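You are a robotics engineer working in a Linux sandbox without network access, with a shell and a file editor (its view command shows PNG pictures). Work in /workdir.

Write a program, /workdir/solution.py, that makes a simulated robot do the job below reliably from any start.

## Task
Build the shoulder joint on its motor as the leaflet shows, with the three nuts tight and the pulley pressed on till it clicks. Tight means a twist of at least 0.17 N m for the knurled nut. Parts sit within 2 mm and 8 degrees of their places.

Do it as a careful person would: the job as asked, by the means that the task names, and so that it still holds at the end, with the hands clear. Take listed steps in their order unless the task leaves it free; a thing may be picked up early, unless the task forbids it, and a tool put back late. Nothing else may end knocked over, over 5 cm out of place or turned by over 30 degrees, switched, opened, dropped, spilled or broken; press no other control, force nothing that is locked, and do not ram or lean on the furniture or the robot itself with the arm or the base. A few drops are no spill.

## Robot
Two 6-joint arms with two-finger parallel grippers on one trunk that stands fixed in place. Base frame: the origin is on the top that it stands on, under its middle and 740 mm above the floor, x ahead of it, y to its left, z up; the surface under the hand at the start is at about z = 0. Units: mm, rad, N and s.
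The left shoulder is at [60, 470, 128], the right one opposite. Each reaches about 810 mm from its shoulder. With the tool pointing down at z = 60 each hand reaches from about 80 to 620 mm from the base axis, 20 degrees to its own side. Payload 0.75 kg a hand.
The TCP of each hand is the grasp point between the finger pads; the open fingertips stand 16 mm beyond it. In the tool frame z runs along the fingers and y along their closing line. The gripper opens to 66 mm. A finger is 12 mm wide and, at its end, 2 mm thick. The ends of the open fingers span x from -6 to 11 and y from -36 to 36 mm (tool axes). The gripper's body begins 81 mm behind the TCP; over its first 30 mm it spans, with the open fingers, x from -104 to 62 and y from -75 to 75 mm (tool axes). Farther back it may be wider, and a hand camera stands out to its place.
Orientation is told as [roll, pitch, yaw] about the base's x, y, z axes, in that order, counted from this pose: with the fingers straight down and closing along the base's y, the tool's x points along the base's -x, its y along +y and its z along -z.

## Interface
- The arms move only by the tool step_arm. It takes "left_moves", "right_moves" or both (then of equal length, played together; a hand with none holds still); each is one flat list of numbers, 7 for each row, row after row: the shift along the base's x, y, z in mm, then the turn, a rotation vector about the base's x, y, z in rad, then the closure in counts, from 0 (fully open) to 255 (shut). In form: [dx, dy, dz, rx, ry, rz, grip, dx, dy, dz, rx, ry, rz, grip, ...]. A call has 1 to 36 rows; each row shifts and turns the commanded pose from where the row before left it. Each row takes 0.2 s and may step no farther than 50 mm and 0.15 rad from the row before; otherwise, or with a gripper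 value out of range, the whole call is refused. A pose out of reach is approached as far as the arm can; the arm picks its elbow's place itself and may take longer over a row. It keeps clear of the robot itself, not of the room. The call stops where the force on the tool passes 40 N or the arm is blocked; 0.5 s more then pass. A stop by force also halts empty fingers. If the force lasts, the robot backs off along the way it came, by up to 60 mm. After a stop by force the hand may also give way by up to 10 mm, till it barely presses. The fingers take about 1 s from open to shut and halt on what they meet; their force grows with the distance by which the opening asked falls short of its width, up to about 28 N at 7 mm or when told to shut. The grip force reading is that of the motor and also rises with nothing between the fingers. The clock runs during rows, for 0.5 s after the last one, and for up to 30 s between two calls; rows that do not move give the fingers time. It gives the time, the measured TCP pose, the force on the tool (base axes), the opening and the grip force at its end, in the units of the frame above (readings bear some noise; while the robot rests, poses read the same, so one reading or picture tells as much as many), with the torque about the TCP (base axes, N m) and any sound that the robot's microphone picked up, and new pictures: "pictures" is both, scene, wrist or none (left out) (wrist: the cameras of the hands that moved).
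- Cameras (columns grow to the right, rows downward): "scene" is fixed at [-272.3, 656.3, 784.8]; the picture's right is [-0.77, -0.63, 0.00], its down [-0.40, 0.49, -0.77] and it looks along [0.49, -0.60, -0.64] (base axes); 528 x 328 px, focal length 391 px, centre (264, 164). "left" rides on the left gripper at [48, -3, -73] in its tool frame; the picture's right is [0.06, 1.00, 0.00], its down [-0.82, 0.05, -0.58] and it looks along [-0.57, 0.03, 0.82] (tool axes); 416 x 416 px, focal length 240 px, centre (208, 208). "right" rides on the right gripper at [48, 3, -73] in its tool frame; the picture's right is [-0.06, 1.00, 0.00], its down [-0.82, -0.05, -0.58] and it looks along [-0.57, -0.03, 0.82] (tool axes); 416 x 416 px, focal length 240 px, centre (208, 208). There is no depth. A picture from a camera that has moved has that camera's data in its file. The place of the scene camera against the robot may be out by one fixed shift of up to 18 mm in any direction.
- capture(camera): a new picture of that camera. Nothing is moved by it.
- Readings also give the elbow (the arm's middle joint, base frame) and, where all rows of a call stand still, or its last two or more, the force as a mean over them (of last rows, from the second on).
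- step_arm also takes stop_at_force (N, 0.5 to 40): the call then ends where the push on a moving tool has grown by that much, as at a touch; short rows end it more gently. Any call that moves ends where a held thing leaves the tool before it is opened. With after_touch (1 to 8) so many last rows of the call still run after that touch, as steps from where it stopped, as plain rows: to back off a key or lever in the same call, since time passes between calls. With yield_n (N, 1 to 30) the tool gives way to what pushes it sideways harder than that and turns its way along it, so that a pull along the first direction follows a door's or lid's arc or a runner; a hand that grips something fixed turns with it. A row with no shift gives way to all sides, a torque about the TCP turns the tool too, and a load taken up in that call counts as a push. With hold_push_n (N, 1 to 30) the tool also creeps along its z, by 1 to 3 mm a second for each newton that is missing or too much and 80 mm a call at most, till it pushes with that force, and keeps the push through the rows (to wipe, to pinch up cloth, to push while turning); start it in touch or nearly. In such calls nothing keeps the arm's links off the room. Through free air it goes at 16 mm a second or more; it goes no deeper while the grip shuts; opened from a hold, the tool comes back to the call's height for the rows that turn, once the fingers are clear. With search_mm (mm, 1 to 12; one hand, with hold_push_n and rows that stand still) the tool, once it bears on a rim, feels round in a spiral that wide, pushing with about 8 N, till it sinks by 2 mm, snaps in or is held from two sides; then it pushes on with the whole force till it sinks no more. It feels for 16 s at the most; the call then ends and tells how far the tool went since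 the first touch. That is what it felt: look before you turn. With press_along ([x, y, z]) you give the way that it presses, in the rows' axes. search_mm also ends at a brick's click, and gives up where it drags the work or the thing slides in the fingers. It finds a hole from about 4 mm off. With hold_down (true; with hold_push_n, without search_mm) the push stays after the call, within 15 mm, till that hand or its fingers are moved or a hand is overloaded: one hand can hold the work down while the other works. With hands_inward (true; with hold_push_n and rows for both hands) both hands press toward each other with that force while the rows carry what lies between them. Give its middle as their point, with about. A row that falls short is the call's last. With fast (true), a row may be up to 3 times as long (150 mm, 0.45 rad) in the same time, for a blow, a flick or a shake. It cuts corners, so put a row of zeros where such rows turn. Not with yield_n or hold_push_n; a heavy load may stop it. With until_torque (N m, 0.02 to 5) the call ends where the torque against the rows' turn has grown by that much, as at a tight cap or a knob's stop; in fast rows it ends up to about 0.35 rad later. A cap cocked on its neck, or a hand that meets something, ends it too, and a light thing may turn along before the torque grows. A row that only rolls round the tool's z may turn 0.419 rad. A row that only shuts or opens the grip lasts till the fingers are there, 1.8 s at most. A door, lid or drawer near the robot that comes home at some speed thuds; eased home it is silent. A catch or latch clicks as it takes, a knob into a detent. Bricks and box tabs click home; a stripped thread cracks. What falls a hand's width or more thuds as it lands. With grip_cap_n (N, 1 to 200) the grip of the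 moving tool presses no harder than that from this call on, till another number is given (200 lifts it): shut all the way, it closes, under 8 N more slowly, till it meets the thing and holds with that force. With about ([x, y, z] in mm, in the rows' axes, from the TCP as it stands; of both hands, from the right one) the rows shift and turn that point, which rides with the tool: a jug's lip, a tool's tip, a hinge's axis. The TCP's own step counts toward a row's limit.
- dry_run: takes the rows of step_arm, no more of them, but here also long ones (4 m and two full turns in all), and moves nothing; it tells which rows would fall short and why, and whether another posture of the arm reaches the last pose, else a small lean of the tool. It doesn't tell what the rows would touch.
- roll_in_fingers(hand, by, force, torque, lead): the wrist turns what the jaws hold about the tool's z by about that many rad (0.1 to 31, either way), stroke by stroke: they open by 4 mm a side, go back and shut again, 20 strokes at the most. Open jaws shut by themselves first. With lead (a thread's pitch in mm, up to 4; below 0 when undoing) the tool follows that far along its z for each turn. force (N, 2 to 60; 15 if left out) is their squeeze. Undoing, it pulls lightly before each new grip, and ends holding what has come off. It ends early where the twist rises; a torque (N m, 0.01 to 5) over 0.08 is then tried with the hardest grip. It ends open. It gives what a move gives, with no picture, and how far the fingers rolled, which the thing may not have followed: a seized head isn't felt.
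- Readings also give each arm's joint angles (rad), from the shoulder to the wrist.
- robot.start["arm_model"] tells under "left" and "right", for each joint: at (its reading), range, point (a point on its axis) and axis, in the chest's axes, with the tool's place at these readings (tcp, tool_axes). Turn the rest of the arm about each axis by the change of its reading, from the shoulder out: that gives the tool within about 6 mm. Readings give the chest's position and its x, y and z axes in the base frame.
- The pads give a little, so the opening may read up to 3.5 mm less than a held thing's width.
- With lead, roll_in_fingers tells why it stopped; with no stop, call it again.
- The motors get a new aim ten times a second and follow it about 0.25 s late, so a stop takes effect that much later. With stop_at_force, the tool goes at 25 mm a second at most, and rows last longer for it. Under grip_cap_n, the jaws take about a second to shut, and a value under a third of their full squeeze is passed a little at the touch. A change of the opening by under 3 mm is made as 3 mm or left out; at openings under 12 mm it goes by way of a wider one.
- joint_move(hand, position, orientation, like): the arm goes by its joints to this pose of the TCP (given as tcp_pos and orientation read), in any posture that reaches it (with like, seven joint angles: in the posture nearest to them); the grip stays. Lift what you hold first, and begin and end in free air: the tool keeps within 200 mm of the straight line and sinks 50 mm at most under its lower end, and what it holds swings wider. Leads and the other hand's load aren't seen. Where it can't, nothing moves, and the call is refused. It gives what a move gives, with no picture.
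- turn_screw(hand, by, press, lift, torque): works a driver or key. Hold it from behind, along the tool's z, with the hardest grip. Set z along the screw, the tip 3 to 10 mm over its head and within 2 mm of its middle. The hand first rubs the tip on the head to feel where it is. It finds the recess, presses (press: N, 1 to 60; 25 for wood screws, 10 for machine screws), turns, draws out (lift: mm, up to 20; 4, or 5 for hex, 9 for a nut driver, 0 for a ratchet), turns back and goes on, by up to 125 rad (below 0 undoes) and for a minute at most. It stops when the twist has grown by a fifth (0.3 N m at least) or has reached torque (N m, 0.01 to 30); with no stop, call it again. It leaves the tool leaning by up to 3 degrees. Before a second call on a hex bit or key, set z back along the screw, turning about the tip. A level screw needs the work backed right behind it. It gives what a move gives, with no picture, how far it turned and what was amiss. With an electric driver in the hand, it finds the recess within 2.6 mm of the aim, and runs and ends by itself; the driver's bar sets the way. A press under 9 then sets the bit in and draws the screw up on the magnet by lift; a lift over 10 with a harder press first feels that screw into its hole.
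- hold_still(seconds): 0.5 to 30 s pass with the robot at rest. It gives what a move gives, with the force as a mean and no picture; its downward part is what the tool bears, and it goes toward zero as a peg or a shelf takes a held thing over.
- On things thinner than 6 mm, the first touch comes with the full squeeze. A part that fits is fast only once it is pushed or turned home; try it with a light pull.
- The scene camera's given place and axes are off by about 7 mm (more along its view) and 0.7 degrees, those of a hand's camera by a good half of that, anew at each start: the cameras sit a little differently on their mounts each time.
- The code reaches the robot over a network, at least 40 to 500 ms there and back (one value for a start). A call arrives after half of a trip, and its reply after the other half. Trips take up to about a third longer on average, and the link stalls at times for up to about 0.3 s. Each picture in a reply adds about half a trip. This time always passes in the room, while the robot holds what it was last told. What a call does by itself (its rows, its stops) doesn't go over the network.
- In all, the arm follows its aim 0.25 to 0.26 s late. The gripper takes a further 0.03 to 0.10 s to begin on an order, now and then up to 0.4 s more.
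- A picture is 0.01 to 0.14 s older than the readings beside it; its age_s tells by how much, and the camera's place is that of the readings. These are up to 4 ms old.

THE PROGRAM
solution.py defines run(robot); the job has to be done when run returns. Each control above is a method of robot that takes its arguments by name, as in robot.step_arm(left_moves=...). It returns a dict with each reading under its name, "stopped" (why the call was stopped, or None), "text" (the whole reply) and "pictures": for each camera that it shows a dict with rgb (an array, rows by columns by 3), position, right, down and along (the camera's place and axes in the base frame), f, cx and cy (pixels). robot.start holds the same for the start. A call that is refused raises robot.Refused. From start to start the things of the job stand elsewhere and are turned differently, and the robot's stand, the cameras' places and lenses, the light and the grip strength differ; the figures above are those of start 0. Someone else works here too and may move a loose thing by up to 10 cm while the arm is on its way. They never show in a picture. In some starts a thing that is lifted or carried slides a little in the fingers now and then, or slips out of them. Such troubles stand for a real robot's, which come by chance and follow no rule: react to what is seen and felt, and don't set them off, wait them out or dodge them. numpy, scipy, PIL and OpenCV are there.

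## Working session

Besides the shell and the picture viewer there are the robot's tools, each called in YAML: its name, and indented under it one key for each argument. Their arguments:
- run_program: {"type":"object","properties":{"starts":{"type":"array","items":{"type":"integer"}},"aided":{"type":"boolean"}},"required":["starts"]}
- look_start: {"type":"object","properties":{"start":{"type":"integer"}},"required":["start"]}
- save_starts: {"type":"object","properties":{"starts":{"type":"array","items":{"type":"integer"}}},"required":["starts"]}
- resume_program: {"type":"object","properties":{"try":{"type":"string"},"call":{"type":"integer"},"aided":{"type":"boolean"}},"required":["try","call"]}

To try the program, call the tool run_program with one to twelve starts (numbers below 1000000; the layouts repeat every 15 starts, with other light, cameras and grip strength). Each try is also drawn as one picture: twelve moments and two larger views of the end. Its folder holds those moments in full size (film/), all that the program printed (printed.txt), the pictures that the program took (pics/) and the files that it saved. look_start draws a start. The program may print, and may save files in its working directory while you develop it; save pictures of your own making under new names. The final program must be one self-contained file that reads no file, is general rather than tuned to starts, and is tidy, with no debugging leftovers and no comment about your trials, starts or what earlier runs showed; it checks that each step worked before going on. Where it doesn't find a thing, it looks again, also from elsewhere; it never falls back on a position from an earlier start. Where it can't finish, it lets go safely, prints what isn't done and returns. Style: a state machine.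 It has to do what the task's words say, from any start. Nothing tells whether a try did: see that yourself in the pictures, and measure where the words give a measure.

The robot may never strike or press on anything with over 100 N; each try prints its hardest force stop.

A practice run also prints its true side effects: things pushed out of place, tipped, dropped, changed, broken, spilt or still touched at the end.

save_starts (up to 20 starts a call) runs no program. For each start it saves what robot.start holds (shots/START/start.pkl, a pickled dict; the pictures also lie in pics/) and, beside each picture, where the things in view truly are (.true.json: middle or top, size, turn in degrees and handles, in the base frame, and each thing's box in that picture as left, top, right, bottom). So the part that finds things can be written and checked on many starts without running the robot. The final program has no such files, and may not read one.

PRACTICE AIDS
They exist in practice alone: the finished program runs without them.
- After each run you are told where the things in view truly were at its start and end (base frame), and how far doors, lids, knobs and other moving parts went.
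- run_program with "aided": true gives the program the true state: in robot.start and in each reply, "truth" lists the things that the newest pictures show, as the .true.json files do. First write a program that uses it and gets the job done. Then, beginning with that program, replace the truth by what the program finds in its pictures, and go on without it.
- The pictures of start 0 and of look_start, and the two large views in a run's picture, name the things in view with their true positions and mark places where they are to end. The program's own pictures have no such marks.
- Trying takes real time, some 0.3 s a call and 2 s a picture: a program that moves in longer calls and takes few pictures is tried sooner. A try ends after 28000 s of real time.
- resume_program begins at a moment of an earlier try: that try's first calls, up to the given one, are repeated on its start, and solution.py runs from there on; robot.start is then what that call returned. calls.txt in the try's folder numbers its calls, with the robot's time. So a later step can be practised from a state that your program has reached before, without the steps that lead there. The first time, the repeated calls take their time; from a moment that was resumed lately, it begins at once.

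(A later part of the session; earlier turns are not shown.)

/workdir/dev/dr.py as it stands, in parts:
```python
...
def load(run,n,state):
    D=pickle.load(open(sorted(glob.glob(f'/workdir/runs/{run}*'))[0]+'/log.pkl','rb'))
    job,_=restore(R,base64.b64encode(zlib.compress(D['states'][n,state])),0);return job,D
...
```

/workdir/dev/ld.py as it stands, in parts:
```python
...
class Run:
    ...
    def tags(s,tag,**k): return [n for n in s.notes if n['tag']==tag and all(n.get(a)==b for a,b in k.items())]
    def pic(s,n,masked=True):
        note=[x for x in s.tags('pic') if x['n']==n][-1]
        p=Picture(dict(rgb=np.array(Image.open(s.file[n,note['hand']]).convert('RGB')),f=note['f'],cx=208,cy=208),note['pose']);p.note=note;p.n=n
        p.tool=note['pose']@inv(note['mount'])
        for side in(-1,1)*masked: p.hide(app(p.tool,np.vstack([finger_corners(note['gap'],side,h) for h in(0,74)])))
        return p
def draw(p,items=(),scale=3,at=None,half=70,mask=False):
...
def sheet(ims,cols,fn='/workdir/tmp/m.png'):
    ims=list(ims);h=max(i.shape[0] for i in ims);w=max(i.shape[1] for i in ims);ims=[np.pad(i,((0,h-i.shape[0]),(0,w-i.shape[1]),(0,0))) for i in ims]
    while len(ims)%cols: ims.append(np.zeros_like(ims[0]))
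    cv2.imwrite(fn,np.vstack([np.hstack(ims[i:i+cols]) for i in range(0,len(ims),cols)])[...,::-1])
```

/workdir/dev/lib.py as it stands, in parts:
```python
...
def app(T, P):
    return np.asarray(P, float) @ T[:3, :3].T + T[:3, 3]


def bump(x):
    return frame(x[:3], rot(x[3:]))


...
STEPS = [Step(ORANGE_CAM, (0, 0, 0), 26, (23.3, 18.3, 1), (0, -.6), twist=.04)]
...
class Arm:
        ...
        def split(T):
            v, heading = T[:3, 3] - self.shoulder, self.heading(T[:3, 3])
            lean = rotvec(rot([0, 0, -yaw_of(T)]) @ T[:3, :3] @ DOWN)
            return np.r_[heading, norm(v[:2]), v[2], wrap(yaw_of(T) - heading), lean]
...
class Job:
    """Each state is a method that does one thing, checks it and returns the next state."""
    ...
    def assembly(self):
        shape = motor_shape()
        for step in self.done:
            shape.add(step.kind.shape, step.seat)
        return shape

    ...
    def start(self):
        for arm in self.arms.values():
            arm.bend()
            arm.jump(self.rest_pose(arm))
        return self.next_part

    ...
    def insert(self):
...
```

```bash
cd /workdir/runs; for s in 33 35 37; do echo "=== $s"; awk '/^[0-9]+ NEXT_PART nut/{c++} c>=3' 030_start$s/trace.txt | grep -v "REGRIP\|RUN_DOWN\|RESUME\|RECOVER" | cut -c1-135 | sed 's/paint=True//' | tail -n +12 | head -$([ $s = 37 ] && echo 70 || echo 48); done
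```

```text
=== 33
  452 held score=0.75 cnt=114 d=[-0.17 -0.10 0.16 -0.23 0.35 0.00] gap=23.70
  452 motor score=0.62 cnt=983 d=[0.04 -0.18 -0.35 -0.06 -0.27 -0.05]
452 ALIGN nut t=1067.9
  453 held score=0.77 cnt=114 d=[0.01 -0.01 0.08 -0.12 -0.25 -0.00] gap=23.70
  453 motor score=0.61 cnt=980 d=[0.20 -0.31 -0.04 -0.08 -0.26 -0.13]
  453 room planned=8.80 room=8.77
  453 hover off=[0.21 -0.26 2.28]
453 INSERT nut t=1069.6
  454 sink off=[0.28 -0.91 0.25] z=40.05 Fz=3.50
454 CATCH_THREAD nut t=1071.3
  455 wind off=[-0.29 -0.76 6.88] twist=0.10 Fz=2.50
  456 wind off=[-0.29 -0.73 6.81] twist=0.12 Fz=5.30
  457 wind off=[-0.39 -0.62 6.97] twist=0.13 Fz=5.20
  458 pull rose=-0.00 Fz=-7.90
  459 motor score=0.58 cnt=1202 d=[0.00 0.04 -0.02 0.06 -0.17 -0.53]
  459 check score=0.73 cnt=168 d=[-0.05 -0.22 6.74 1.12 0.40 -0.00] 
  461 regrip left=39.02 held=[0.74 0.01 20.40] tilt=0.49
  462 spin turn=0.01 left=39.01 twist=0.15 gap=23.50 off=[-1.10 -0.24 6.09]
  463 motor score=0.61 cnt=1145 d=[-0.10 0.01 -0.15 0.01 -0.03 -0.50]
  463 check score=0.68 cnt=168 d=[-0.15 -0.19 6.43 1.24 0.39 -0.00] 
  463 regrip left=39.56 held=[0.33 0.40 20.36] tilt=0.62
  464 spin turn=0.00 left=39.56 twist=0.05 gap=23.30 off=[-0.89 -0.23 6.13]
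  465 motor score=0.62 cnt=1118 d=[-0.07 -0.02 -0.21 -0.06 -0.13 -0.51]
  465 check score=0.70 cnt=168 d=[-0.20 -0.25 6.59 1.15 0.70 -0.00] 
  465 regrip left=40.30 held=[0.14 0.25 20.31] tilt=0.62
  466 spin turn=0.00 left=40.30 twist=0.05 gap=23.30 off=[-0.80 -0.22 6.28]
  467 motor score=0.62 cnt=1118 d=[-0.10 0.01 -0.13 -0.02 -0.08 -0.47]
  467 check score=0.70 cnt=168 d=[-0.15 -0.21 6.37 1.07 0.61 -0.00] 
  467 regrip left=40.19 held=[0.05 0.28 20.45] tilt=0.62
  468 spin turn=0.00 left=40.19 twist=0.03 gap=23.30 off=[-0.71 -0.21 6.24]
  469 motor score=0.61 cnt=1117 d=[-0.06 0.02 -0.20 -0.05 -0.11 -0.47]
  469 check score=0.70 cnt=168 d=[-0.16 -0.18 6.34 1.34 0.68 -0.00] 
  469 regrip left=40.06 held=[0.03 0.33 20.52] tilt=0.62
  470 spin turn=0.00 left=40.06 twist=-0.01 gap=23.30 off=[-0.69 -0.22 6.27]
  471 motor score=0.61 cnt=1112 d=[-0.02 -0.05 -0.19 0.02 -0.14 -0.54]
  471 check score=0.69 cnt=168 d=[-0.14 -0.13 6.49 1.14 0.55 -0.00] 
  471 regrip left=40.35 held=[0.07 0.30 20.75] tilt=0.63
  472 spin turn=0.00 left=40.35 twist=0.01 gap=23.30 off=[-0.73 -0.15 6.14]
  473 motor score=0.61 cnt=1114 d=[-0.02 0.12 -0.08 0.03 -0.15 -0.57]
  473 check score=0.69 cnt=168 d=[-0.08 -0.21 6.45 1.37 0.41 0.00] 
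  473 regrip left=40.42 held=[0.02 0.33 20.74] tilt=0.55
  474 spin turn=0.00 left=40.41 twist=0.03 gap=23.30 off=[-0.68 -0.15 6.25]
  475 motor score=0.61 cnt=1114 d=[-0.02 0.12 -0.16 -0.00 -0.14 -0.56]
  475 check score=0.69 cnt=168 d=[-0.11 -0.21 6.43 1.49 0.58 -0.00] 
  475 regrip left=40.40 held=[0.04 0.35 20.79] tilt=0.55
  476 spin turn=0.00 left=40.40 twist=-0.05 gap=23.10 off=[-0.50 -0.06 6.20]
  477 motor score=0.61 cnt=1117 d=[0.09 0.08 -0.29 0.02 -0.10 -0.47]
  477 check score=0.68 cnt=168 d=[-0.12 -0.12 6.34 1.21 0.45 -0.00] 
=== 35
445 NEXT_PART nut t=1106.0
445 SURVEY nut t=1106.0
  451 stock items=[('nut', 309, 231, 0.68, 0.0)]
451 CHOOSE nut t=1137.1
451 EXAMINE nut t=1137.1
  452 examine seen=[(308, 231, 9, 0.58, 0, 0.0)]
452 PLAN_GRIP nut t=1143.2
  453 choose kind=nut cost=20.77 at=[308.73 231.79 9.31] roll=-0.11 lean=0.00
453 APPROACH nut t=1143.2
  454 refit score=0.48 cnt=166 d=[0.04 0.19 0.07 -0.00 -0.01 -0.00] z=-0.32 
454 TAKE nut t=1145.5
  455 refit score=0.58 cnt=169 d=[-0.28 -0.17 0.07 -0.00 0.00 0.00] z=-0.25 
  456 take off=[-0.55 0.20 0.06]
  457 held score=0.57 cnt=114 d=[-0.33 0.04 -0.36 -0.03 0.73 0.00] gap=23.70
457 CARRY nut t=1152.1
  458 held score=0.53 cnt=113 d=[-0.05 0.07 0.33 0.63 -0.52 -0.00] gap=23.70
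  458 motor score=0.50 cnt=970 d=[0.17 -0.35 0.10 -0.10 0.13 0.10]
458 ALIGN nut t=1157.2
  459 held score=0.60 cnt=113 d=[-0.09 0.00 0.11 0.12 -0.02 -0.00] gap=23.70
  459 motor score=0.48 cnt=968 d=[0.22 -0.04 -0.26 -0.01 0.25 0.09]
  459 room planned=8.80 room=8.57
  460 hover off=[-0.19 0.13 2.56]
460 INSERT nut t=1161.5
  461 sink off=[1.52 -0.37 1.76] z=41.56 Fz=2.90
  462 sink off=[1.28 -0.37 1.76] z=41.56 Fz=3.80
  463 rock off=[0.12 -0.15 0.46] z=40.26 Fz=3.30
463 CATCH_THREAD nut t=1168.2
  464 wind off=[0.32 -0.34 6.92] twist=0.13 Fz=3.20
  465 wind off=[0.69 -0.48 6.85] twist=0.07 Fz=3.60
  466 wind off=[0.36 -0.59 6.88] twist=0.12 Fz=3.10
  467 pull rose=0.10 Fz=-5.20
  468 motor score=0.44 cnt=939 d=[0.25 -0.23 -0.10 0.09 -0.05 -0.05]
  468 check score=0.52 cnt=170 d=[-0.17 0.22 6.07 1.04 0.49 -0.00] 
  469 regrip left=37.34 held=[0.08 0.16 20.68] tilt=1.46
  470 spin turn=0.39 left=36.95 twist=0.16 gap=23.00 off=[-0.36 -0.48 5.74]
  471 motor score=0.46 cnt=1080 d=[0.33 -0.35 -0.24 0.04 -0.05 -0.06]
  471 check score=0.54 cnt=171 d=[-0.64 -0.09 6.87 0.56 -0.08 -0.00] 
  471 regrip left=39.44 held=[0.66 0.34 20.56] tilt=1.39
  472 spin turn=0.49 left=38.94 twist=0.14 gap=23.00 off=[-0.34 -0.49 5.96]
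  473 motor score=0.48 cnt=1074 d=[0.25 -0.05 -0.16 0.03 -0.03 -0.04]
  473 check score=0.50 cnt=171 d=[-0.14 0.06 6.01 0.61 -0.14 -0.00] 
  473 regrip left=38.46 held=[-0.18 0.63 20.78] tilt=1.52
  474 spin turn=0.49 left=37.97 twist=0.16 gap=23.40 off=[0.25 -0.60 6.02]
  475 motor score=0.48 cnt=1065 d=[0.43 -0.20 -0.20 0.05 0.02 -0.05]
  475 check score=0.55 cnt=171 d=[-0.59 -0.02 6.54 0.46 0.56 -0.00] 
  476 regrip left=39.23 held=[0.07 0.86 20.66] tilt=1.62
  477 spin turn=0.49 left=38.74 twist=0.13 gap=23.40 off=[-0.37 -0.45 5.84]
  478 motor score=0.47 cnt=1073 d=[0.14 -0.08 -0.21 0.07 -0.05 0.00]
=== 37
  437 held score=0.73 cnt=115 d=[-0.06 0.10 0.07 0.25 0.04 0.00] gap=23.70
  437 motor score=0.66 cnt=1016 d=[-1.23 0.75 -0.30 0.12 0.00 1.18]
  437 MOTOR MOVED 
437 ALIGN nut t=1032.6
  438 held score=0.80 cnt=114 d=[-0.09 -0.03 0.15 -0.01 -0.08 0.00] gap=23.70
  438 motor score=0.67 cnt=924 d=[-0.09 -0.27 -0.07 0.03 -0.02 -0.04]
  438 room planned=8.80 room=8.89
  439 hover off=[0.52 -0.01 2.80]
439 INSERT nut t=1035.6
  440 sink off=[1.04 -0.03 0.19] z=39.99 Fz=3.70
440 CATCH_THREAD nut t=1037.0
  441 wind off=[1.24 -0.44 6.67] twist=0.10 Fz=0.60
  442 wind off=[0.83 -0.90 6.83] twist=0.09 Fz=1.30
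  443 wind off=[0.58 -1.22 6.88] twist=0.14 Fz=-0.70
  444 pull rose=0.00 Fz=-8.80
  445 motor score=0.58 cnt=828 d=[0.28 -0.44 -0.23 0.18 0.01 -0.07]
  445 check score=0.72 cnt=171 d=[0.08 -0.21 6.47 -0.11 -0.08 0.00] 
  446 regrip left=38.34 held=[0.92 0.37 19.34] tilt=0.26
  447 spin turn=4.79 left=33.55 twist=0.12 gap=23.70 off=[0.66 0.05 4.93]
  448 motor score=0.56 cnt=832 d=[-0.22 -0.57 -0.50 0.16 0.13 -0.11]
  448 check score=0.74 cnt=170 d=[0.14 -0.19 5.73 -0.12 -0.22 0.00] 
  449 regrip left=34.53 held=[1.05 0.43 19.75] tilt=0.54
  450 spin turn=4.79 left=29.74 twist=0.14 gap=23.30 off=[0.14 -0.05 4.83]
  451 motor score=0.58 cnt=845 d=[0.26 -0.44 -0.14 0.21 0.11 -0.15]
  451 check score=0.74 cnt=168 d=[0.17 -0.15 4.94 -0.08 -0.57 0.00] 
  451 regrip left=30.26 held=[-0.18 -0.47 20.34] tilt=0.49
  452 spin turn=4.79 left=25.47 twist=0.14 gap=23.30 off=[-0.10 -0.39 4.04]
  453 motor score=0.58 cnt=858 d=[0.10 -0.47 -0.21 0.15 0.17 -0.17]
  453 check score=0.74 cnt=168 d=[-0.03 -0.11 4.03 -0.03 -0.06 0.00] 
  453 regrip left=25.42 held=[-0.15 0.65 20.79] tilt=0.65
  454 spin turn=4.80 left=20.62 twist=0.16 gap=23.30 off=[-0.02 0.17 3.18]
  455 motor score=0.59 cnt=834 d=[-0.07 -0.42 -0.28 0.14 0.18 -0.38]
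  455 check score=0.79 cnt=168 d=[0.35 -0.48 3.95 -0.51 -0.78 0.00] 
  456 regrip left=22.30 held=[-0.13 0.10 20.14] tilt=0.49
  457 spin turn=4.80 left=17.51 twist=0.15 gap=23.30 off=[0.13 0.31 2.33]
  458 motor score=0.56 cnt=848 d=[-0.53 -0.64 -0.49 0.17 0.18 -0.47]
  458 check score=0.71 cnt=168 d=[-0.03 -0.11 2.48 -0.01 -0.11 0.00] 
  459 regrip left=16.74 held=[-0.12 0.01 20.33] tilt=0.26
  460 spin turn=4.80 left=11.94 twist=0.15 gap=23.30 off=[0.25 0.35 1.72]
  461 motor score=0.56 cnt=834 d=[-0.06 -0.59 -0.30 0.18 0.09 -0.52]
  461 check score=0.72 cnt=168 d=[0.08 -0.13 1.90 0.03 -0.02 0.00] 
  463 regrip left=11.95 held=[0.14 0.59 20.86] tilt=0.08
  464 spin turn=4.79 left=7.15 twist=0.13 gap=23.30 off=[0.28 0.55 0.68]
  465 motor score=0.60 cnt=843 d=[-0.05 -0.53 -0.22 0.18 0.17 -0.65]
  465 check score=0.76 cnt=168 d=[0.03 -0.22 1.17 0.05 -0.09 0.00] 
  466 regrip left=7.23 held=[-0.10 0.04 20.67] tilt=0.37
    467 step_arm says: stopped in row 17 (left hand): the held thing left the tool; the commanded pose is now the measured one
  467 TROUBLE why=the left arm stopped short (stopped in row 17 (left hand): the held thing left the tool; the commanded pose is now th
469 INSPECT nut t=1126.9
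  470 motor score=0.64 cnt=1837 d=[-2.96 -5.13 -0.66 0.12 0.11 -5.81]
  470 MOTOR MOVED 
  470 check score=0.71 cnt=168 d=[-0.25 0.15 0.62 -0.07 -0.05 0.00] 
  470 TROUBLE why=the nut is not home
470 REACH_NUT nut t=1132.7
  473 motor score=0.58 cnt=762 d=[0.51 0.21 -0.09 0.09 0.13 -0.22]
  473 check score=0.74 cnt=170 d=[0.12 -0.38 0.60 0.12 -0.07 0.00] 
  474 regrip left=5.84 held=[0.48 -0.91 20.37] tilt=0.98
    475 step_arm says: stopped in row 12 (left hand): the held thing left the tool; the commanded pose is now the measured one
  475 TROUBLE why=the left arm stopped short (stopped in row 12 (left hand): the held thing left the tool; the commanded pose is now th
477 INSPECT nut t=1150.6
  478 motor score=0.62 cnt=1761 d=[4.07 -3.10 0.01 -0.05 0.23 6.53]
  478 MOTOR MOVED 
  478 check score=0.87 cnt=172 d=[-0.15 0.37 0.34 -0.05 -0.08 -0.00] 
  478 TROUBLE why=the nut is not home
478 REACH_NUT nut t=1152.6
  481 motor score=0.58 cnt=849 d=[0.71 0.17 -0.12 0.26 0.08 0.06]
  481 check score=0.73 cnt=171 d=[0.22 -0.20 0.78 0.02 -0.04 0.00] 
  483 regrip left=5.46 held=[0.60 -0.16 20.92] tilt=0.87
    484 step_arm says: stopped in row 11 (left hand): the held thing left the tool; the commanded pose is now the measured one
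  484 TROUBLE why=the left arm stopped short (stopped in row 11 (left hand): the held thing left the tool; the commanded pose is now th
```

```bash
cd /workdir/dev; cat > t4.py <<'E'
from ld import *
import os
for d in sorted(glob.glob('/workdir/runs/030*')):
    r=Run(os.path.basename(d)); st=pickle.load(open(d+'/log.pkl','rb'))['states']
    ks=sorted(st); out={}
    for m in r.tags('motor'):
        k=max([k for k in ks if k[0]<m['n']]); nd=len(pickle.loads(st[k])['job']['done'][1]); out.setdefault(nd,[]).append(m['score'])
    print(d[-2:],' '.join('%d:%d/%d'%(k,100*min(v),100*np.median(v)) for k,v in out.items() if k in(0,3,7,10,11,13,15,16,17,18,19)))
E
python3 t4.py; python3 - <<'E'
import sys; sys.path.insert(0,'/workdir/dev')
from ld import *
ims=[]
for name,ns in(('030_start31',(490,513)),('030_start32',(520,523)),('030_start30',())):
    r=Run(name); st=pickle.load(open(r.dir+'/log.pkl','rb'))['states']
    for n in ns:
        k=max(k for k in st if k[0]<n); b=pickle.loads(st[k]); job=Job.__new__(Job); job.done=[STEPS[x[1]] for x in b['job']['done'][1]]
        motor=b['arms']['left']['motor'][1]; m=[x for x in r.tags('motor') if x['n']==n][-1]; T=motor@bump(m['d']); p=r.pic(n)
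        ims.append(draw(p,[(job.assembly(),T)],2.5,app(T,(0,0,20)),140))
sheet(ims,2)
E
```

```text
30 0:67/71 3:72/76 7:61/62 10:54/57 11:62/62 13:62/63 15:71/71 16:69/74 17:60/65 18:61/62 19:64/66
31 0:42/47 3:55/61 7:66/67 10:50/50 11:60/64 13:47/58 15:59/60 16:51/60 17:48/51 18:36/39
32 0:60/61 3:62/65 7:71/72 10:68/69 11:70/71 13:51/51 15:67/68 16:45/47 17:41/44 18:36/41
33 0:60/68 3:70/73 7:66/70 10:66/67 11:69/71 13:55/57 15:74/74 16:69/71 17:56/64 18:57/60
34 0:77/79 3:73/74 7:63/66 10:59/60
35 0:62/63 3:60/62 7:51/52 10:46/48 11:57/58 13:48/49 15:62/64 16:18/59 17:53/57 18:43/47
37 0:69/74 3:72/73 7:75/76 10:74/75 11:74/76 13:60/61 15:75/78 16:67/68 17:59/62 18:55/58
38 0:59/68 3:72/76 7:67/71 10:63/67 11:70/71 13:58/60 15:68/70 16:71/74 17:51/58 18:56/58 19:68/68
40 0:52/57 3:64/68 7:61/61 10:65/66
41 0:66/74 3:69/69 7:71/72 10:55/61 11:66/67 13:62/62 15:69/69 16:66/71 17:55/58 18:53/55 19:59/62
42 0:75/82 3:76/80 7:68/71 10:71/72
43 0:72/73 3:75/77 7:59/62 10:52/54 11:56/58 13:54/57 15:63/64 16:68/69 17:57/61 18:61/64 19:60/61
```

View /workdir/tmp/m.png

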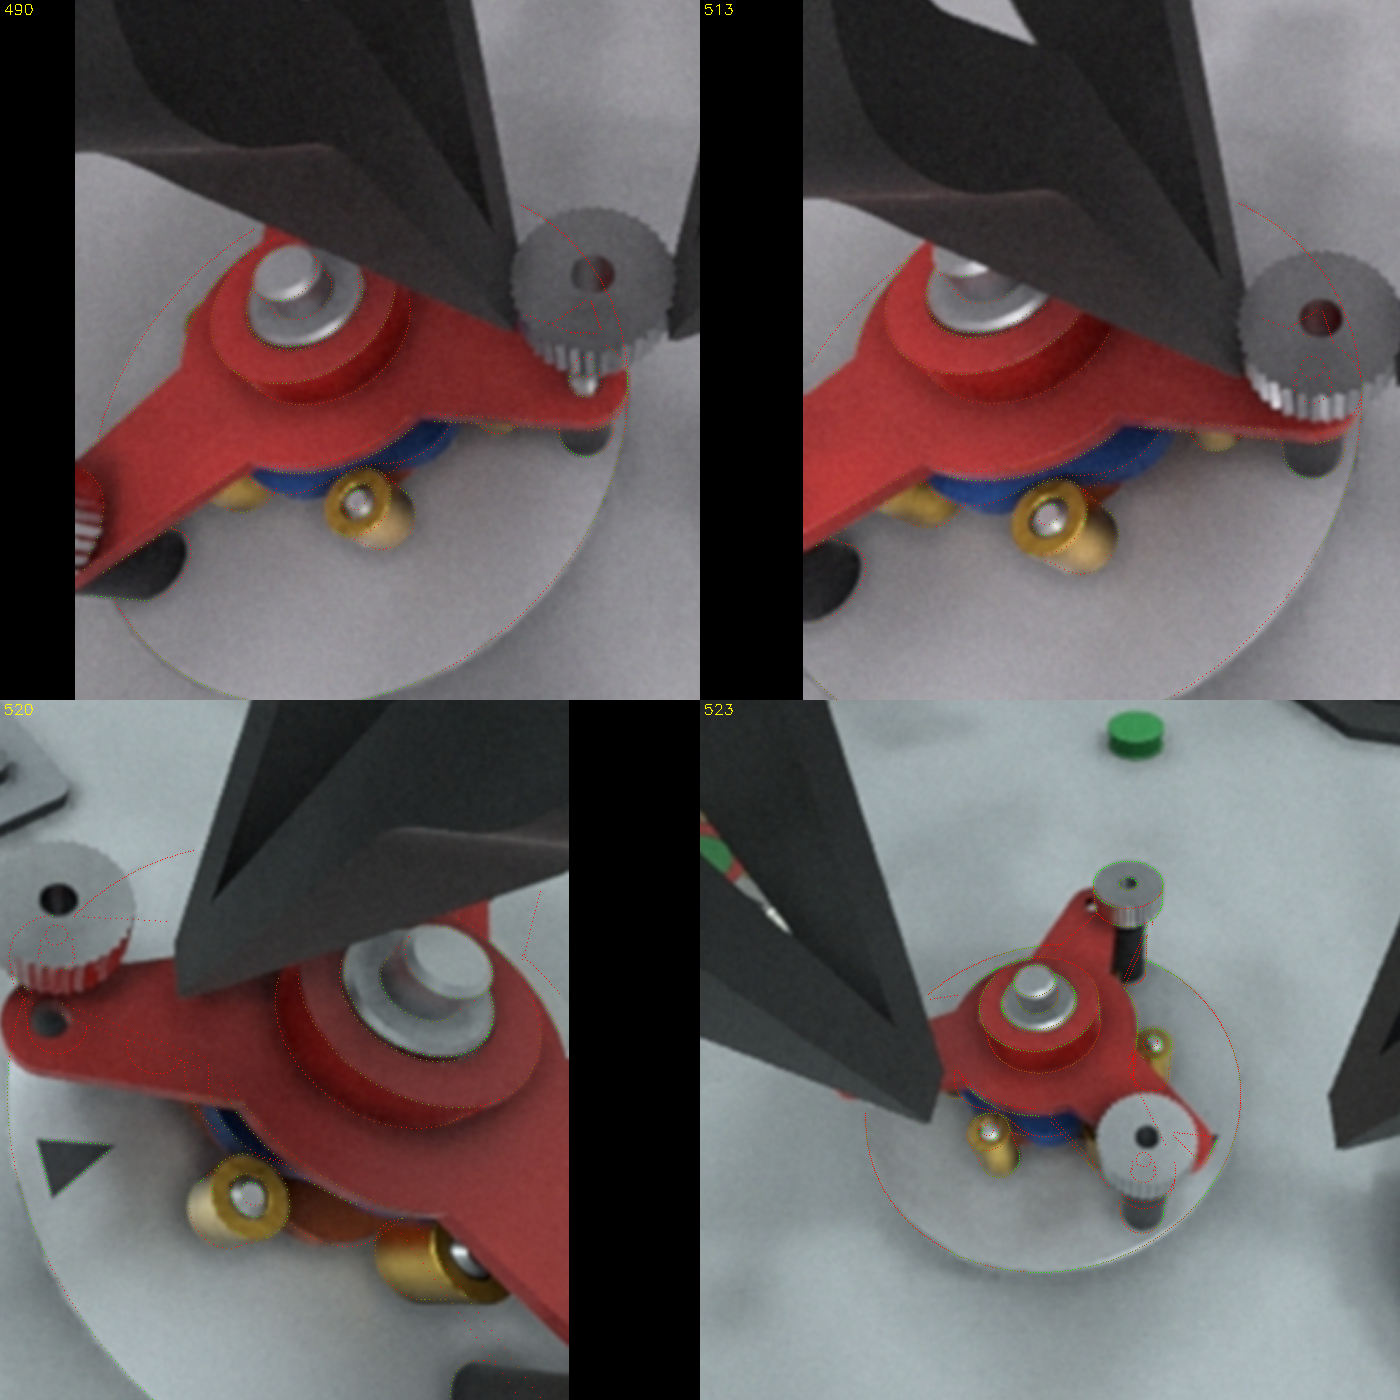

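```bash
cd /workdir/runs; awk '/^[0-9]+ NEXT_PART cover/{c=1} /^[0-9]+ NEXT_PART nut/{c=0} c' 030_start32/trace.txt | grep -v "RESUME\|RECOVER" | cut -c1-120 | sed 's/paint=True//' | head -120; grep -h "check score" <(for d in 030*; do awk '/^[0-9]+ NEXT_PART cover/{c=1} /^[0-9]+ NEXT_PART nut/{c=0} c' $d/trace.txt; done) | cut -c1-100
```

```text
284 NEXT_PART cover t=684.0
285 CHOOSE cover t=688.9
285 PLAN_GRIP cover t=688.9
  286 choose kind=cover cost=1.62 at=[231.59 -176.24 10.04] roll=0.36 lean=0.00
286 APPROACH cover t=688.9
  287 refit score=0.84 cnt=815 d=[-0.68 0.96 0.19 -0.02 0.03 0.01] z=-0.77 
287 TAKE cover t=693.2
  288 refit score=0.74 cnt=700 d=[-0.30 -0.11 0.09 -0.03 0.02 0.01] z=-0.68 
  289 take off=[-0.66 -0.05 0.42]
  290 held score=0.73 cnt=622 d=[0.20 0.13 0.30 -0.12 0.07 -0.06] gap=34.50
290 CARRY cover t=699.8
  291 held score=0.48 cnt=618 d=[-0.02 -0.10 -0.29 0.34 0.08 -0.70] gap=33.60
  291 motor score=0.68 cnt=510 d=[-0.01 0.36 -0.14 0.15 -0.04 0.19]
291 ALIGN cover t=703.9
  292 held score=0.47 cnt=616 d=[-0.02 0.01 0.01 0.05 0.14 -0.18] gap=33.60
  292 motor score=0.69 cnt=491 d=[0.00 0.43 0.03 0.09 -0.04 0.23]
  292 room planned=5.93 room=5.80
  292 hover off=[0.19 0.15 3.07]
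292 INSERT cover t=705.8
  293 sink off=[-0.08 0.38 2.60] z=47.10 Fz=0.80
  294 sink off=[-0.35 0.26 -0.37] z=44.13 Fz=0.30
  295 sink off=[-1.18 -0.03 2.73] z=41.43 Fz=0.90
  296 sink off=[-1.18 -0.08 2.85] z=41.55 Fz=2.60
  297 rock off=[-1.12 -0.21 2.57] z=41.27 Fz=3.50
  298 rock off=[-0.76 -0.69 2.29] z=40.99 Fz=-0.10
  299 rock off=[-0.94 0.45 2.26] z=40.96 Fz=4.70
  300 rock off=[-1.22 -0.03 1.97] z=40.67 Fz=5.50
  301 rock off=[-0.73 -0.44 1.88] z=40.58 Fz=2.90
  302 rock off=[-1.32 -0.61 1.69] z=40.39 Fz=4.40
  303 rock off=[-0.91 -0.28 1.60] z=40.30 Fz=4.90
  303 TROUBLE why=the cover does not go on
304 CARRY cover t=742.0
  305 held score=0.46 cnt=618 d=[0.42 0.47 0.87 1.60 -0.93 0.86] gap=33.60
  305 motor score=0.67 cnt=588 d=[-0.16 0.33 -0.04 0.03 -0.03 0.16]
305 ALIGN cover t=743.6
  306 held score=0.47 cnt=619 d=[0.00 -0.01 0.04 0.06 0.06 -0.02] gap=33.60
  306 motor score=0.67 cnt=538 d=[-0.10 0.45 0.09 0.09 -0.03 0.32]
  306 room planned=5.93 room=5.83
  307 hover off=[-0.04 0.15 2.15]
307 INSERT cover t=747.0
  308 sink off=[-2.03 0.11 3.12] z=47.62 Fz=4.70
  309 sink off=[-1.66 -0.04 3.03] z=47.53 Fz=5.10
  310 rock off=[-0.88 -0.06 -0.33] z=44.17 Fz=1.10
  311 sink off=[-0.84 0.69 3.38] z=42.08 Fz=2.00
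  312 sink off=[-1.25 0.30 2.99] z=41.69 Fz=5.10
  313 rock off=[-1.21 -0.37 2.70] z=41.40 Fz=3.50
  314 rock off=[-1.28 -0.74 2.52] z=41.22 Fz=3.10
  315 rock off=[-1.10 -0.27 2.63] z=41.33 Fz=3.10
  316 rock off=[-0.26 -0.84 2.18] z=40.88 Fz=1.00
  317 rock off=[-1.01 -0.75 2.16] z=40.86 Fz=7.00
  318 rock off=[-1.17 -0.34 1.96] z=40.66 Fz=3.80
  319 rock off=[-0.86 -0.40 1.78] z=40.48 Fz=8.60
  319 TROUBLE why=the cover does not go on
320 CARRY cover t=786.7
  321 held score=0.45 cnt=617 d=[0.25 0.39 0.79 1.35 -1.04 0.09] gap=33.60
  321 motor score=0.69 cnt=588 d=[-0.15 0.48 0.08 0.02 -0.03 0.16]
321 ALIGN cover t=788.3
  322 held score=0.46 cnt=616 d=[-0.01 -0.01 0.07 -0.01 0.21 0.14] gap=33.60
  322 motor score=0.72 cnt=504 d=[-0.04 0.44 0.15 0.04 -0.02 0.18]
  322 room planned=5.93 room=5.83
  324 hover off=[-0.57 -0.19 2.65]
324 INSERT cover t=792.7
  325 sink off=[-0.30 0.61 2.87] z=47.37 Fz=1.80
  326 sink off=[-0.58 0.43 2.77] z=47.27 Fz=3.40
  327 rock off=[-0.06 0.58 0.30] z=44.80 Fz=-0.20
  328 sink off=[-0.68 0.10 3.01] z=41.71 Fz=0.70
  329 sink off=[-1.19 0.10 2.91] z=41.61 Fz=6.40
  330 rock off=[-1.14 -0.71 2.85] z=41.55 Fz=2.20
  331 rock off=[-1.21 -1.08 2.57] z=41.27 Fz=3.30
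  332 rock off=[-0.92 -0.97 2.78] z=41.48 Fz=3.80
  333 rock off=[-0.23 -0.21 2.10] z=40.80 Fz=1.50
  334 rock off=[-0.70 -1.29 2.02] z=40.72 Fz=3.50
  335 rock off=[-0.59 -1.28 2.03] z=40.73 Fz=3.60
  336 rock off=[-0.34 -0.67 2.43] z=41.13 Fz=4.50
  336 TROUBLE why=the cover does not go on
337 PLAN_RELAY cover t=832.5
338 SET_DOWN cover t=835.6
  339 held score=0.47 cnt=616 d=[0.21 0.22 0.78 0.72 -1.05 0.17] gap=33.60
342 CHOOSE cover t=847.1
342 PLAN_GRIP cover t=847.1
  343 choose kind=cover cost=0.51 at=[129.64 -274.68 11.00] roll=0.17 lean=0.00
343 APPROACH cover t=847.1
  344 refit score=0.52 cnt=786 d=[0.12 0.02 -0.37 -0.04 0.05 -0.00] z=-0.37 
344 TAKE cover t=849.5
  345 refit score=0.51 cnt=604 d=[-0.36 0.46 -0.19 -0.05 0.00 -0.55] z=-0.56 
  350 take off=[0.64 0.08 0.51]
  351 held score=0.50 cnt=555 d=[-0.13 -0.09 0.37 -0.14 0.26 0.10] gap=34.80
351 CARRY cover t=860.2
  352 held score=0.52 cnt=558 d=[-0.06 -0.11 -0.15 0.62 0.25 0.06] gap=34.80
  352 motor score=0.69 cnt=550 d=[0.00 0.40 0.16 0.08 0.04 -0.50]
352 ALIGN cover t=864.8
  353 held score=0.52 cnt=559 d=[-0.03 0.01 0.03 0.04 0.18 0.25] gap=34.80
  353 motor score=0.70 cnt=528 d=[-0.19 0.33 0.01 0.12 -0.01 0.07]
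  353 room planned=6.53 room=6.36
  354 hover off=[-0.17 0.47 2.19]
354 INSERT cover t=868.2
  355 sink off=[-1.06 0.55 2.99] z=47.49 Fz=4.70
  356 sink off=[-0.99 0.17 2.72] z=47.22 Fz=5.30
  357 rock off=[-0.33 0.17 -1.32] z=43.18 Fz=0.70
  358 sink off=[-0.45 0.22 2.38] z=41.08 Fz=4.70
  359 sink off=[-1.02 0.25 2.06] z=40.76 Fz=9.00
  360 rock off=[-0.70 0.47 1.88] z=40.58 Fz=2.50
  361 rock off=[0.12 1.27 -1.95] z=36.75 Fz=0.20
  362 down off=[-0.30 0.72 3.69] z=33.69 Fz=-0.60
  363 sink off=[-1.87 0.33 -0.00] z=30.00 Fz=1.70
  364 seated off=[-1.87 0.64 -0.69] Fz=7.10
364 RELEASE cover t=889.8
365 CHECK cover t=893.9
  365 motor score=0.73 cnt=841 d=[-0.12 0.37 0.06 0.23 -0.37 0.18]
  365 check score=0.47 cnt=644 d=[-0.08 0.24 -0.32 -0.33 -0.10 1.55] 
365 TICK_OFF cover t=893.9
  322 check score=0.69 cnt=599 d=[-0.25 0.11 -0.19 -0.55 -0.26 -0.27] paint=True
  341 check score=0.64 cnt=653 d=[-0.31 0.21 -0.83 -0.51 0.09 -0.34] paint=True
  365 check score=0.47 cnt=644 d=[-0.08 0.24 -0.32 -0.33 -0.10 1.55] paint=True
  309 check score=0.73 cnt=579 d=[-0.06 0.27 -0.03 -0.06 -0.62 0.02] paint=True
  311 check score=0.56 cnt=646 d=[0.38 0.16 -0.71 -0.25 0.00 -0.16] paint=True
  302 check score=0.85 cnt=633 d=[0.35 -0.33 -0.06 -0.42 0.01 0.12] paint=True
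  299 check score=0.71 cnt=666 d=[-0.42 0.02 -0.41 -0.18 -0.31 0.18] paint=True
  331 check score=0.64 cnt=640 d=[-0.16 0.06 -0.34 -0.27 -0.14 -0.13] paint=True
  300 check score=0.60 cnt=620 d=[-0.30 0.04 -0.27 -0.02 -0.29 0.13] paint=True
```

```bash
cd /workdir/dev; ls ../shots | tr '\n' ' '; python3 - <<'E'
import pickle,glob,numpy as np
for f in sorted(glob.glob('/workdir/shots/*/start.pkl'),key=lambda f:int(f.split('/')[-2])):
    s=pickle.load(open(f,'rb'))
    if s['left_joint angles'][3]<1 or s['right_joint angles'][3]<1: print(f.split('/')[-2],s['left_tcp_pos'],s['left_joint angles'],s['right_tcp_pos'],s['right_joint angles'][3])
for d in sorted(glob.glob('/workdir/runs/0[123]*')):
    try: L=pickle.load(open(d+'/log.pkl','rb'))['log']
    except Exception: continue
    if L and L[0]['n']==1 and L[0]['name']=='step_arm' and len(L)>1 and L[1]['name']=='joint_move':
        print(d[14:],[(l['reply']['left_tcp_pos'],l['reply']['left_joint angles'][3]) for l in L[:2]])
print(pickle.load(open('/workdir/runs/029_start3/log.pkl','rb'))['log'][1]['reply']['text'][-600:])
s=pickle.load(open('/workdir/shots/3/start.pkl','rb')); print(s['arm_model']['left']['range'])
E
```

```text
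0 1 10 11 12 13 14 2 3 4 5 6 7 8 9 2 [286.9, 27.0, 225.3] [1.098, 0.572, 0.0, 0.738, 0.002, 1.855, 1.089] [308.9, -281.5, 257.9] 1.63
3 [353.3, 30.6, 207.1] [0.983, 0.899, 0.0, 0.19, 0.002, 2.101, 0.976] [372.0, -307.1, 228.3] 1.587
4 [287.4, 19.0, 225.6] [1.103, 0.62, 0.0, 0.656, 0.002, 1.892, 1.094] [320.2, -269.4, 288.4] 1.454
5 [287.1, 20.1, 225.7] [1.103, 0.613, 0.0, 0.668, 0.002, 1.885, 1.093] [360.1, -268.8, 227.9] 1.546
6 [287.1, 12.4, 225.4] [1.11, 0.663, 0.0, 0.576, 0.002, 1.925, 1.1] [329.5, -430.0, 259.0] 1.758
7 [280.4, 69.7, 269.9] [1.066, 0.415, 0.0, 0.846, 0.002, 1.901, 1.061] [407.1, -306.9, 228.1] 1.454
9 [288.3, 4.6, 225.8] [1.115, 0.742, 0.0, 0.431, 0.0, 1.991, 1.107] [413.7, -421.1, 252.5] 1.48
10 [286.9, 24.2, 225.5] [1.1, 0.588, 0.0, 0.712, 0.0, 1.866, 1.093] [347.5, -321.7, 291.6] 1.461
13 [347.6, 60.2, 225.9] [0.958, 0.592, 0.0, 0.705, 0.002, 1.869, 0.951] [332.8, -253.2, 283.8] 1.391
027_start19 [([303.8, 118.5, 226.2], 1.234), ([250.1, 298.8, 216.0], 1.95)]
028_start10 [([252.0, 92.6, 225.8], 1.26), ([250.3, 299.1, 216.5], 1.948)]
028_start19 [([303.8, 118.5, 226.2], 1.234), ([250.2, 298.9, 215.7], 1.95)]
028_start5 [([252.1, 89.8, 224.7], 1.25), ([249.5, 298.1, 215.9], 1.951)]
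028_start6 [([252.7, 82.7, 224.4], 1.213), ([250.7, 298.1, 215.6], 1.948)]
029_start10 [([252.0, 92.6, 225.8], 1.26), ([250.3, 299.1, 216.5], 1.948)]
029_start13 [([303.1, 124.1, 225.0], 1.269), ([250.0, 298.6, 216.3], 1.95)]
029_start2 [([252.4, 96.4, 225.1], 1.278), ([250.0, 299.0, 216.2], 1.951)]
029_start3 [([348.2, 37.5, 216.7], 0.016), ([429.0, 121.7, 267.1], 0.021)]
029_start4 [([252.0, 89.1, 222.9], 1.253), ([249.3, 298.2, 216.2], 1.95)]
029_start5 [([252.1, 89.8, 224.7], 1.25), ([249.5, 297.9, 216.0], 1.951)]
029_start6 [([252.7, 82.8, 224.5], 1.213), ([250.6, 298.2, 215.9], 1.948)]
030_start32 [([254.4, 73.9, 224.4], 1.168), ([250.4, 298.8, 216.1], 1.953)]
030_start33 [([250.8, 85.2, 224.1], 1.237), ([249.3, 298.0, 215.6], 1.95)]
030_start35 [([252.7, 85.2, 224.1], 1.227), ([249.5, 298.5, 216.0], 1.95)]
030_start37 [([300.8, 138.3, 251.4], 1.234), ([249.9, 298.6, 216.3], 1.95)]
030_start40 [([251.7, 95.8, 260.2], 1.14), ([248.9, 298.1, 216.3], 1.951)]
030_start43 [([251.5, 93.2, 224.4], 1.271), ([249.5, 298.3, 216.5], 1.95)]
3, 6.8, -11.0]
left_ft_torque: [0.08, 0.04, 0.11]
left_finger_gap: 66.0
left_gripper_force: 0.0
left_joint angles: [0.754, 0.866, 0.0, 0.021, 0.007, 2.217, 0.072]
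left_elbow: [254.9, 287.0, 277.1]
right_tcp_pos: [371.9, -306.3, 228.0]
right_orientation: [-0.007, 0.018, 0.004]
right_ft_force: [-1.1, 0.1, 0.5]
right_ft_torque: [-0.08, -0.03, -0.03]
right_finger_gap: 66.0
right_gripper_force: 0.0
right_joint angles: [0.482, -0.012, 0.0, 1.587, 0.002, 1.587, 0.478]
right_elbow: [109.0, -444.1, 429.0]
chest position: [0.0, -0.2, 128.0]
chest axes: [[1.0, 0.0, 0.0], [0.0, 1.0, 0.0], [0.0, 0.0, 1.0]]
[[-3.05433, 3.05433], [-1.81514, 1.22173], [0.0, 0.0], [0.03491, 3.10669], [-3.05433, 3.05433], [-1.8326, 2.19911], [-3.05433, 3.05433]]
```

```bash
cd /workdir/dev; cat > t5.py <<'E'
from ld import *
import os
for d in sorted(glob.glob('/workdir/runs/030*')+glob.glob('/workdir/runs/027*')):
    r=Run(os.path.basename(d)); cur=None; outs=[]
    for x in r.notes:
        t=x['tag']
        if t=='pull': cur=dict(turn=0,vis=[],tw=[],snug=None,tr=0); outs.append(cur)
        if cur is None: continue
        if t=='check' and cur['snug'] is None: cur['vis'].append((cur['turn'],x['d'][2]))
        if t=='spin': cur['turn']+=x['turn']; cur['left']=x['left']; cur['tw'].append(x['twist'])
        if t=='regrip': cur['left']=x['left']
        if t=='TROUBLE': cur['tr']+=1
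        if t=='turn':
            cur['turn']+=cur['left']-x['left']; cur['left']=x['left']
            if cur['snug'] is None and x['twist']>.09: cur['snug']=cur['turn']
            cur['peak']=max(cur.get('peak',0),x['twist'])
    for c in outs:
        if c['snug'] and c['vis']:
            b=[v-(c['snug']-t)/6.283 for t,v in c['vis']]
            print(d[14:],'total %.1f'%c['snug'],'strokes',len(c['vis']),'bias',' '.join('%.1f'%x for x in b[:12]),'| peak %.2f drag %.2f'%(c['peak'],np.median(c['tw'])),'tr',c['tr'])
E
python3 t5.py; cd ../runs;  awk '/^[0-9]+ NEXT_PART nut/{c++} c>=1' 030_start35/trace.txt | grep -B14 -A32 -m1 "TROUBLE" | grep -v "RESUME\|RECOVER" | cut -c1-125
```

```text
027_start17 total 35.1 strokes 8 bias -0.8 -0.1 -0.5 0.2 -0.7 -0.6 -0.5 -0.5 | peak 0.29 drag 0.14 tr 0
027_start17 total 34.8 strokes 8 bias -0.6 -0.2 -0.4 -0.3 -0.1 -0.5 -0.5 -0.4 | peak 0.34 drag 0.12 tr 0
027_start18 total 37.8 strokes 9 bias -0.3 0.3 -0.2 0.2 0.4 0.4 -0.1 0.0 0.0 | peak 0.29 drag 0.12 tr 0
027_start18 total 36.9 strokes 9 bias 0.2 -0.1 -0.1 -0.6 -0.5 -0.4 -0.6 -0.4 -0.3 | peak 0.26 drag 0.12 tr 0
027_start24 total 38.8 strokes 9 bias -0.3 -0.4 -0.0 -0.2 -0.1 -0.3 -0.4 0.2 -0.2 | peak 0.23 drag 0.11 tr 0
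027_start24 total 36.9 strokes 9 bias -0.4 0.3 -0.5 -0.5 -0.5 -0.4 -0.4 -0.4 -0.1 | peak 0.24 drag 0.13 tr 0
027_start24 total 37.2 strokes 8 bias -0.1 -0.1 0.1 0.5 -0.2 -0.2 0.1 0.1 | peak 0.23 drag 0.12 tr 0
030_start30 total 37.2 strokes 9 bias 0.1 -0.0 0.5 -0.2 0.4 0.7 -0.0 0.2 0.3 | peak 0.28 drag 0.11 tr 0
030_start30 total 37.2 strokes 8 bias -0.6 0.2 -0.6 0.2 -0.5 -0.4 -0.3 -0.2 | peak 0.29 drag 0.10 tr 0
030_start30 total 37.0 strokes 9 bias 0.2 0.5 0.5 0.3 0.3 0.3 0.3 0.4 0.4 | peak 0.26 drag 0.10 tr 0
030_start31 total 39.0 strokes 9 bias -0.2 -0.1 -0.3 -0.1 0.5 0.2 0.5 0.6 0.3 | peak 0.35 drag 0.11 tr 0
030_start31 total 37.1 strokes 9 bias -1.0 -0.8 -0.8 -0.6 -0.5 -0.7 -0.6 -0.4 -0.3 | peak 0.30 drag 0.10 tr 8
030_start32 total 37.2 strokes 9 bias 0.1 -0.2 -0.3 0.0 0.3 0.3 0.7 -0.0 -0.0 | peak 0.28 drag 0.13 tr 0
030_start32 total 37.2 strokes 9 bias -0.5 -0.7 -0.6 -0.8 -0.5 -0.6 -0.5 -0.4 -0.4 | peak 0.28 drag 0.14 tr 0
030_start33 total 37.2 strokes 9 bias 0.1 0.3 -0.3 0.3 0.4 0.7 -0.0 -0.0 0.1 | peak 0.33 drag 0.14 tr 0
030_start33 total 37.0 strokes 8 bias -0.2 0.1 0.1 -0.6 -0.1 -0.4 -0.5 -0.3 | peak 0.27 drag 0.15 tr 0
030_start35 total 38.6 strokes 10 bias 1.2 0.5 0.4 0.8 0.9 1.0 1.1 0.3 -0.3 0.4 | peak 0.24 drag 0.15 tr 2
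030_start35 total 37.2 strokes 9 bias -0.7 -0.7 -0.6 -0.5 -0.6 -0.5 -0.4 -0.5 -0.4 | peak 0.25 drag 0.12 tr 1
030_start37 total 37.0 strokes 9 bias 0.8 0.3 0.1 -0.0 -0.2 0.2 0.5 0.2 0.5 | peak 0.28 drag 0.12 tr 0
030_start37 total 37.5 strokes 9 bias -0.4 -1.1 -1.0 -0.4 -0.7 -0.3 -0.4 -0.3 -0.3 | peak 0.25 drag 0.13 tr 0
030_start38 total 38.5 strokes 9 bias -0.2 -0.4 0.3 0.3 0.4 0.2 0.4 0.5 0.2 | peak 0.28 drag 0.14 tr 0
030_start38 total 36.6 strokes 8 bias 0.0 -0.5 0.3 0.3 -0.5 -0.4 -0.3 -0.2 | peak 0.29 drag 0.15 tr 0
030_start38 total 36.8 strokes 8 bias -0.4 -0.3 -0.8 -0.6 -0.4 -0.2 -0.3 -0.2 | peak 0.32 drag 0.11 tr 0
030_start41 total 37.5 strokes 9 bias 0.6 0.2 0.3 0.4 0.5 0.6 -0.1 -0.1 0.0 | peak 0.29 drag 0.14 tr 0
030_start41 total 37.5 strokes 8 bias -0.4 -0.4 -0.0 0.6 -0.4 -0.2 -0.0 -0.1 | peak 0.29 drag 0.14 tr 0
030_start41 total 37.9 strokes 9 bias -0.1 -0.1 0.5 0.3 0.1 0.6 -0.1 -0.1 -0.0 | peak 0.27 drag 0.17 tr 0
030_start43 total 37.0 strokes 9 bias 0.1 0.3 0.6 0.1 0.2 0.2 0.4 0.5 0.6 | peak 0.25 drag 0.11 tr 0
030_start43 total 37.2 strokes 8 bias -0.1 -0.2 -0.2 -0.2 -0.3 0.1 0.1 0.1 | peak 0.23 drag 0.12 tr 0
030_start43 total 37.2 strokes 8 bias -0.4 -0.6 -0.5 -0.5 -0.5 -0.2 -0.4 -0.1 | peak 0.30 drag 0.11 tr 0
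349 REGRIP nut t=865.2
  350 motor score=0.60 cnt=1020 d=[0.48 -0.17 0.04 -0.28 0.01 0.08]
  350 check score=0.60 cnt=171 d=[0.45 -0.64 2.65 0.11 0.34 -0.00] paint=True
  351 regrip left=15.63 held=[0.19 -0.66 19.68] tilt=0.60
351 RUN_DOWN nut t=870.7
  352 spin turn=4.78 left=10.84 twist=0.14 gap=23.40 off=[0.37 -0.19 2.23]
352 REGRIP nut t=875.1
  353 motor score=0.58 cnt=1028 d=[0.46 -0.44 -0.04 -0.30 0.01 0.05]
  353 check score=0.51 cnt=171 d=[-0.06 -0.33 1.12 0.15 0.10 -0.00] paint=True
  353 regrip left=9.31 held=[-0.04 0.21 20.48] tilt=0.56
353 RUN_DOWN nut t=879.5
  354 spin turn=4.79 left=4.52 twist=0.30 gap=19.80 off=[3.64 -4.16 1.33]
354 REGRIP nut t=884.0
  355 motor score=0.18 cnt=1113 d=[4.77 -18.70 -7.67 0.17 -0.00 8.62]
  355 TROUBLE why=the motor is not where it was
356 RELOCATE nut t=891.1
  357 relocate score=0.59
  357 MOTOR MOVED 
357 INSPECT nut t=897.1
  358 motor score=0.66 cnt=1015 d=[0.26 0.37 -0.02 -0.16 0.22 -0.25]
  358 check score=0.46 cnt=171 d=[-0.13 -0.09 -0.29 0.05 -0.15 0.00] paint=True
  358 TROUBLE why=the nut is not home
358 REACH_NUT nut t=904.4
360 REGRIP nut t=909.3
  361 motor score=0.62 cnt=1022 d=[0.71 -0.26 0.21 -0.28 0.17 -0.06]
  361 check score=0.57 cnt=171 d=[-0.06 -0.41 0.47 0.14 0.07 -0.00] paint=True
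  362 regrip left=3.91 held=[3.82 0.24 20.90] tilt=0.22
362 TIGHTEN nut t=913.9
  363 turn twist=0.14 raw=0.29 left=3.61 gap=23.70 off=[0.89 -0.72 -1.23] roll=2.10
  364 turn twist=0.01 raw=0.16 left=3.53 gap=23.70 off=[1.04 -1.76 -1.23] roll=2.02
  365 turn twist=0.04 raw=0.19 left=3.45 gap=23.40 off=[1.20 -2.33 -1.44] roll=1.95
  366 turn twist=0.20 raw=0.35 left=3.37 gap=23.40 off=[1.08 -2.91 -1.55] roll=1.88
  367 turn twist=0.24 raw=0.39 left=3.29 gap=23.40 off=[0.98 -3.60 -1.16] roll=1.81
  368 turn twist=0.20 raw=0.35 left=3.21 gap=23.70 off=[0.86 -4.26 -1.17] roll=1.75
  369 turn twist=0.23 raw=0.38 left=3.13 gap=23.70 off=[0.40 -4.90 -1.58] roll=1.67
  370 turn twist=0.18 raw=0.33 left=3.05 gap=23.70 off=[0.32 -5.66 -1.19] roll=1.61
370 RELEASE nut t=926.3
371 CHECK nut t=930.1
  371 motor score=0.60 cnt=1451 d=[0.66 -0.16 0.17 -0.18 0.32 -0.16]
  371 check score=0.59 cnt=167 d=[-0.31 -0.29 0.37 0.02 -0.14 -0.00] paint=True
371 TICK_OFF nut t=930.1
371 NEXT_PART nut t=930.1
371 CHOOSE nut t=930.1
371 PLAN_GRIP nut t=930.1
```

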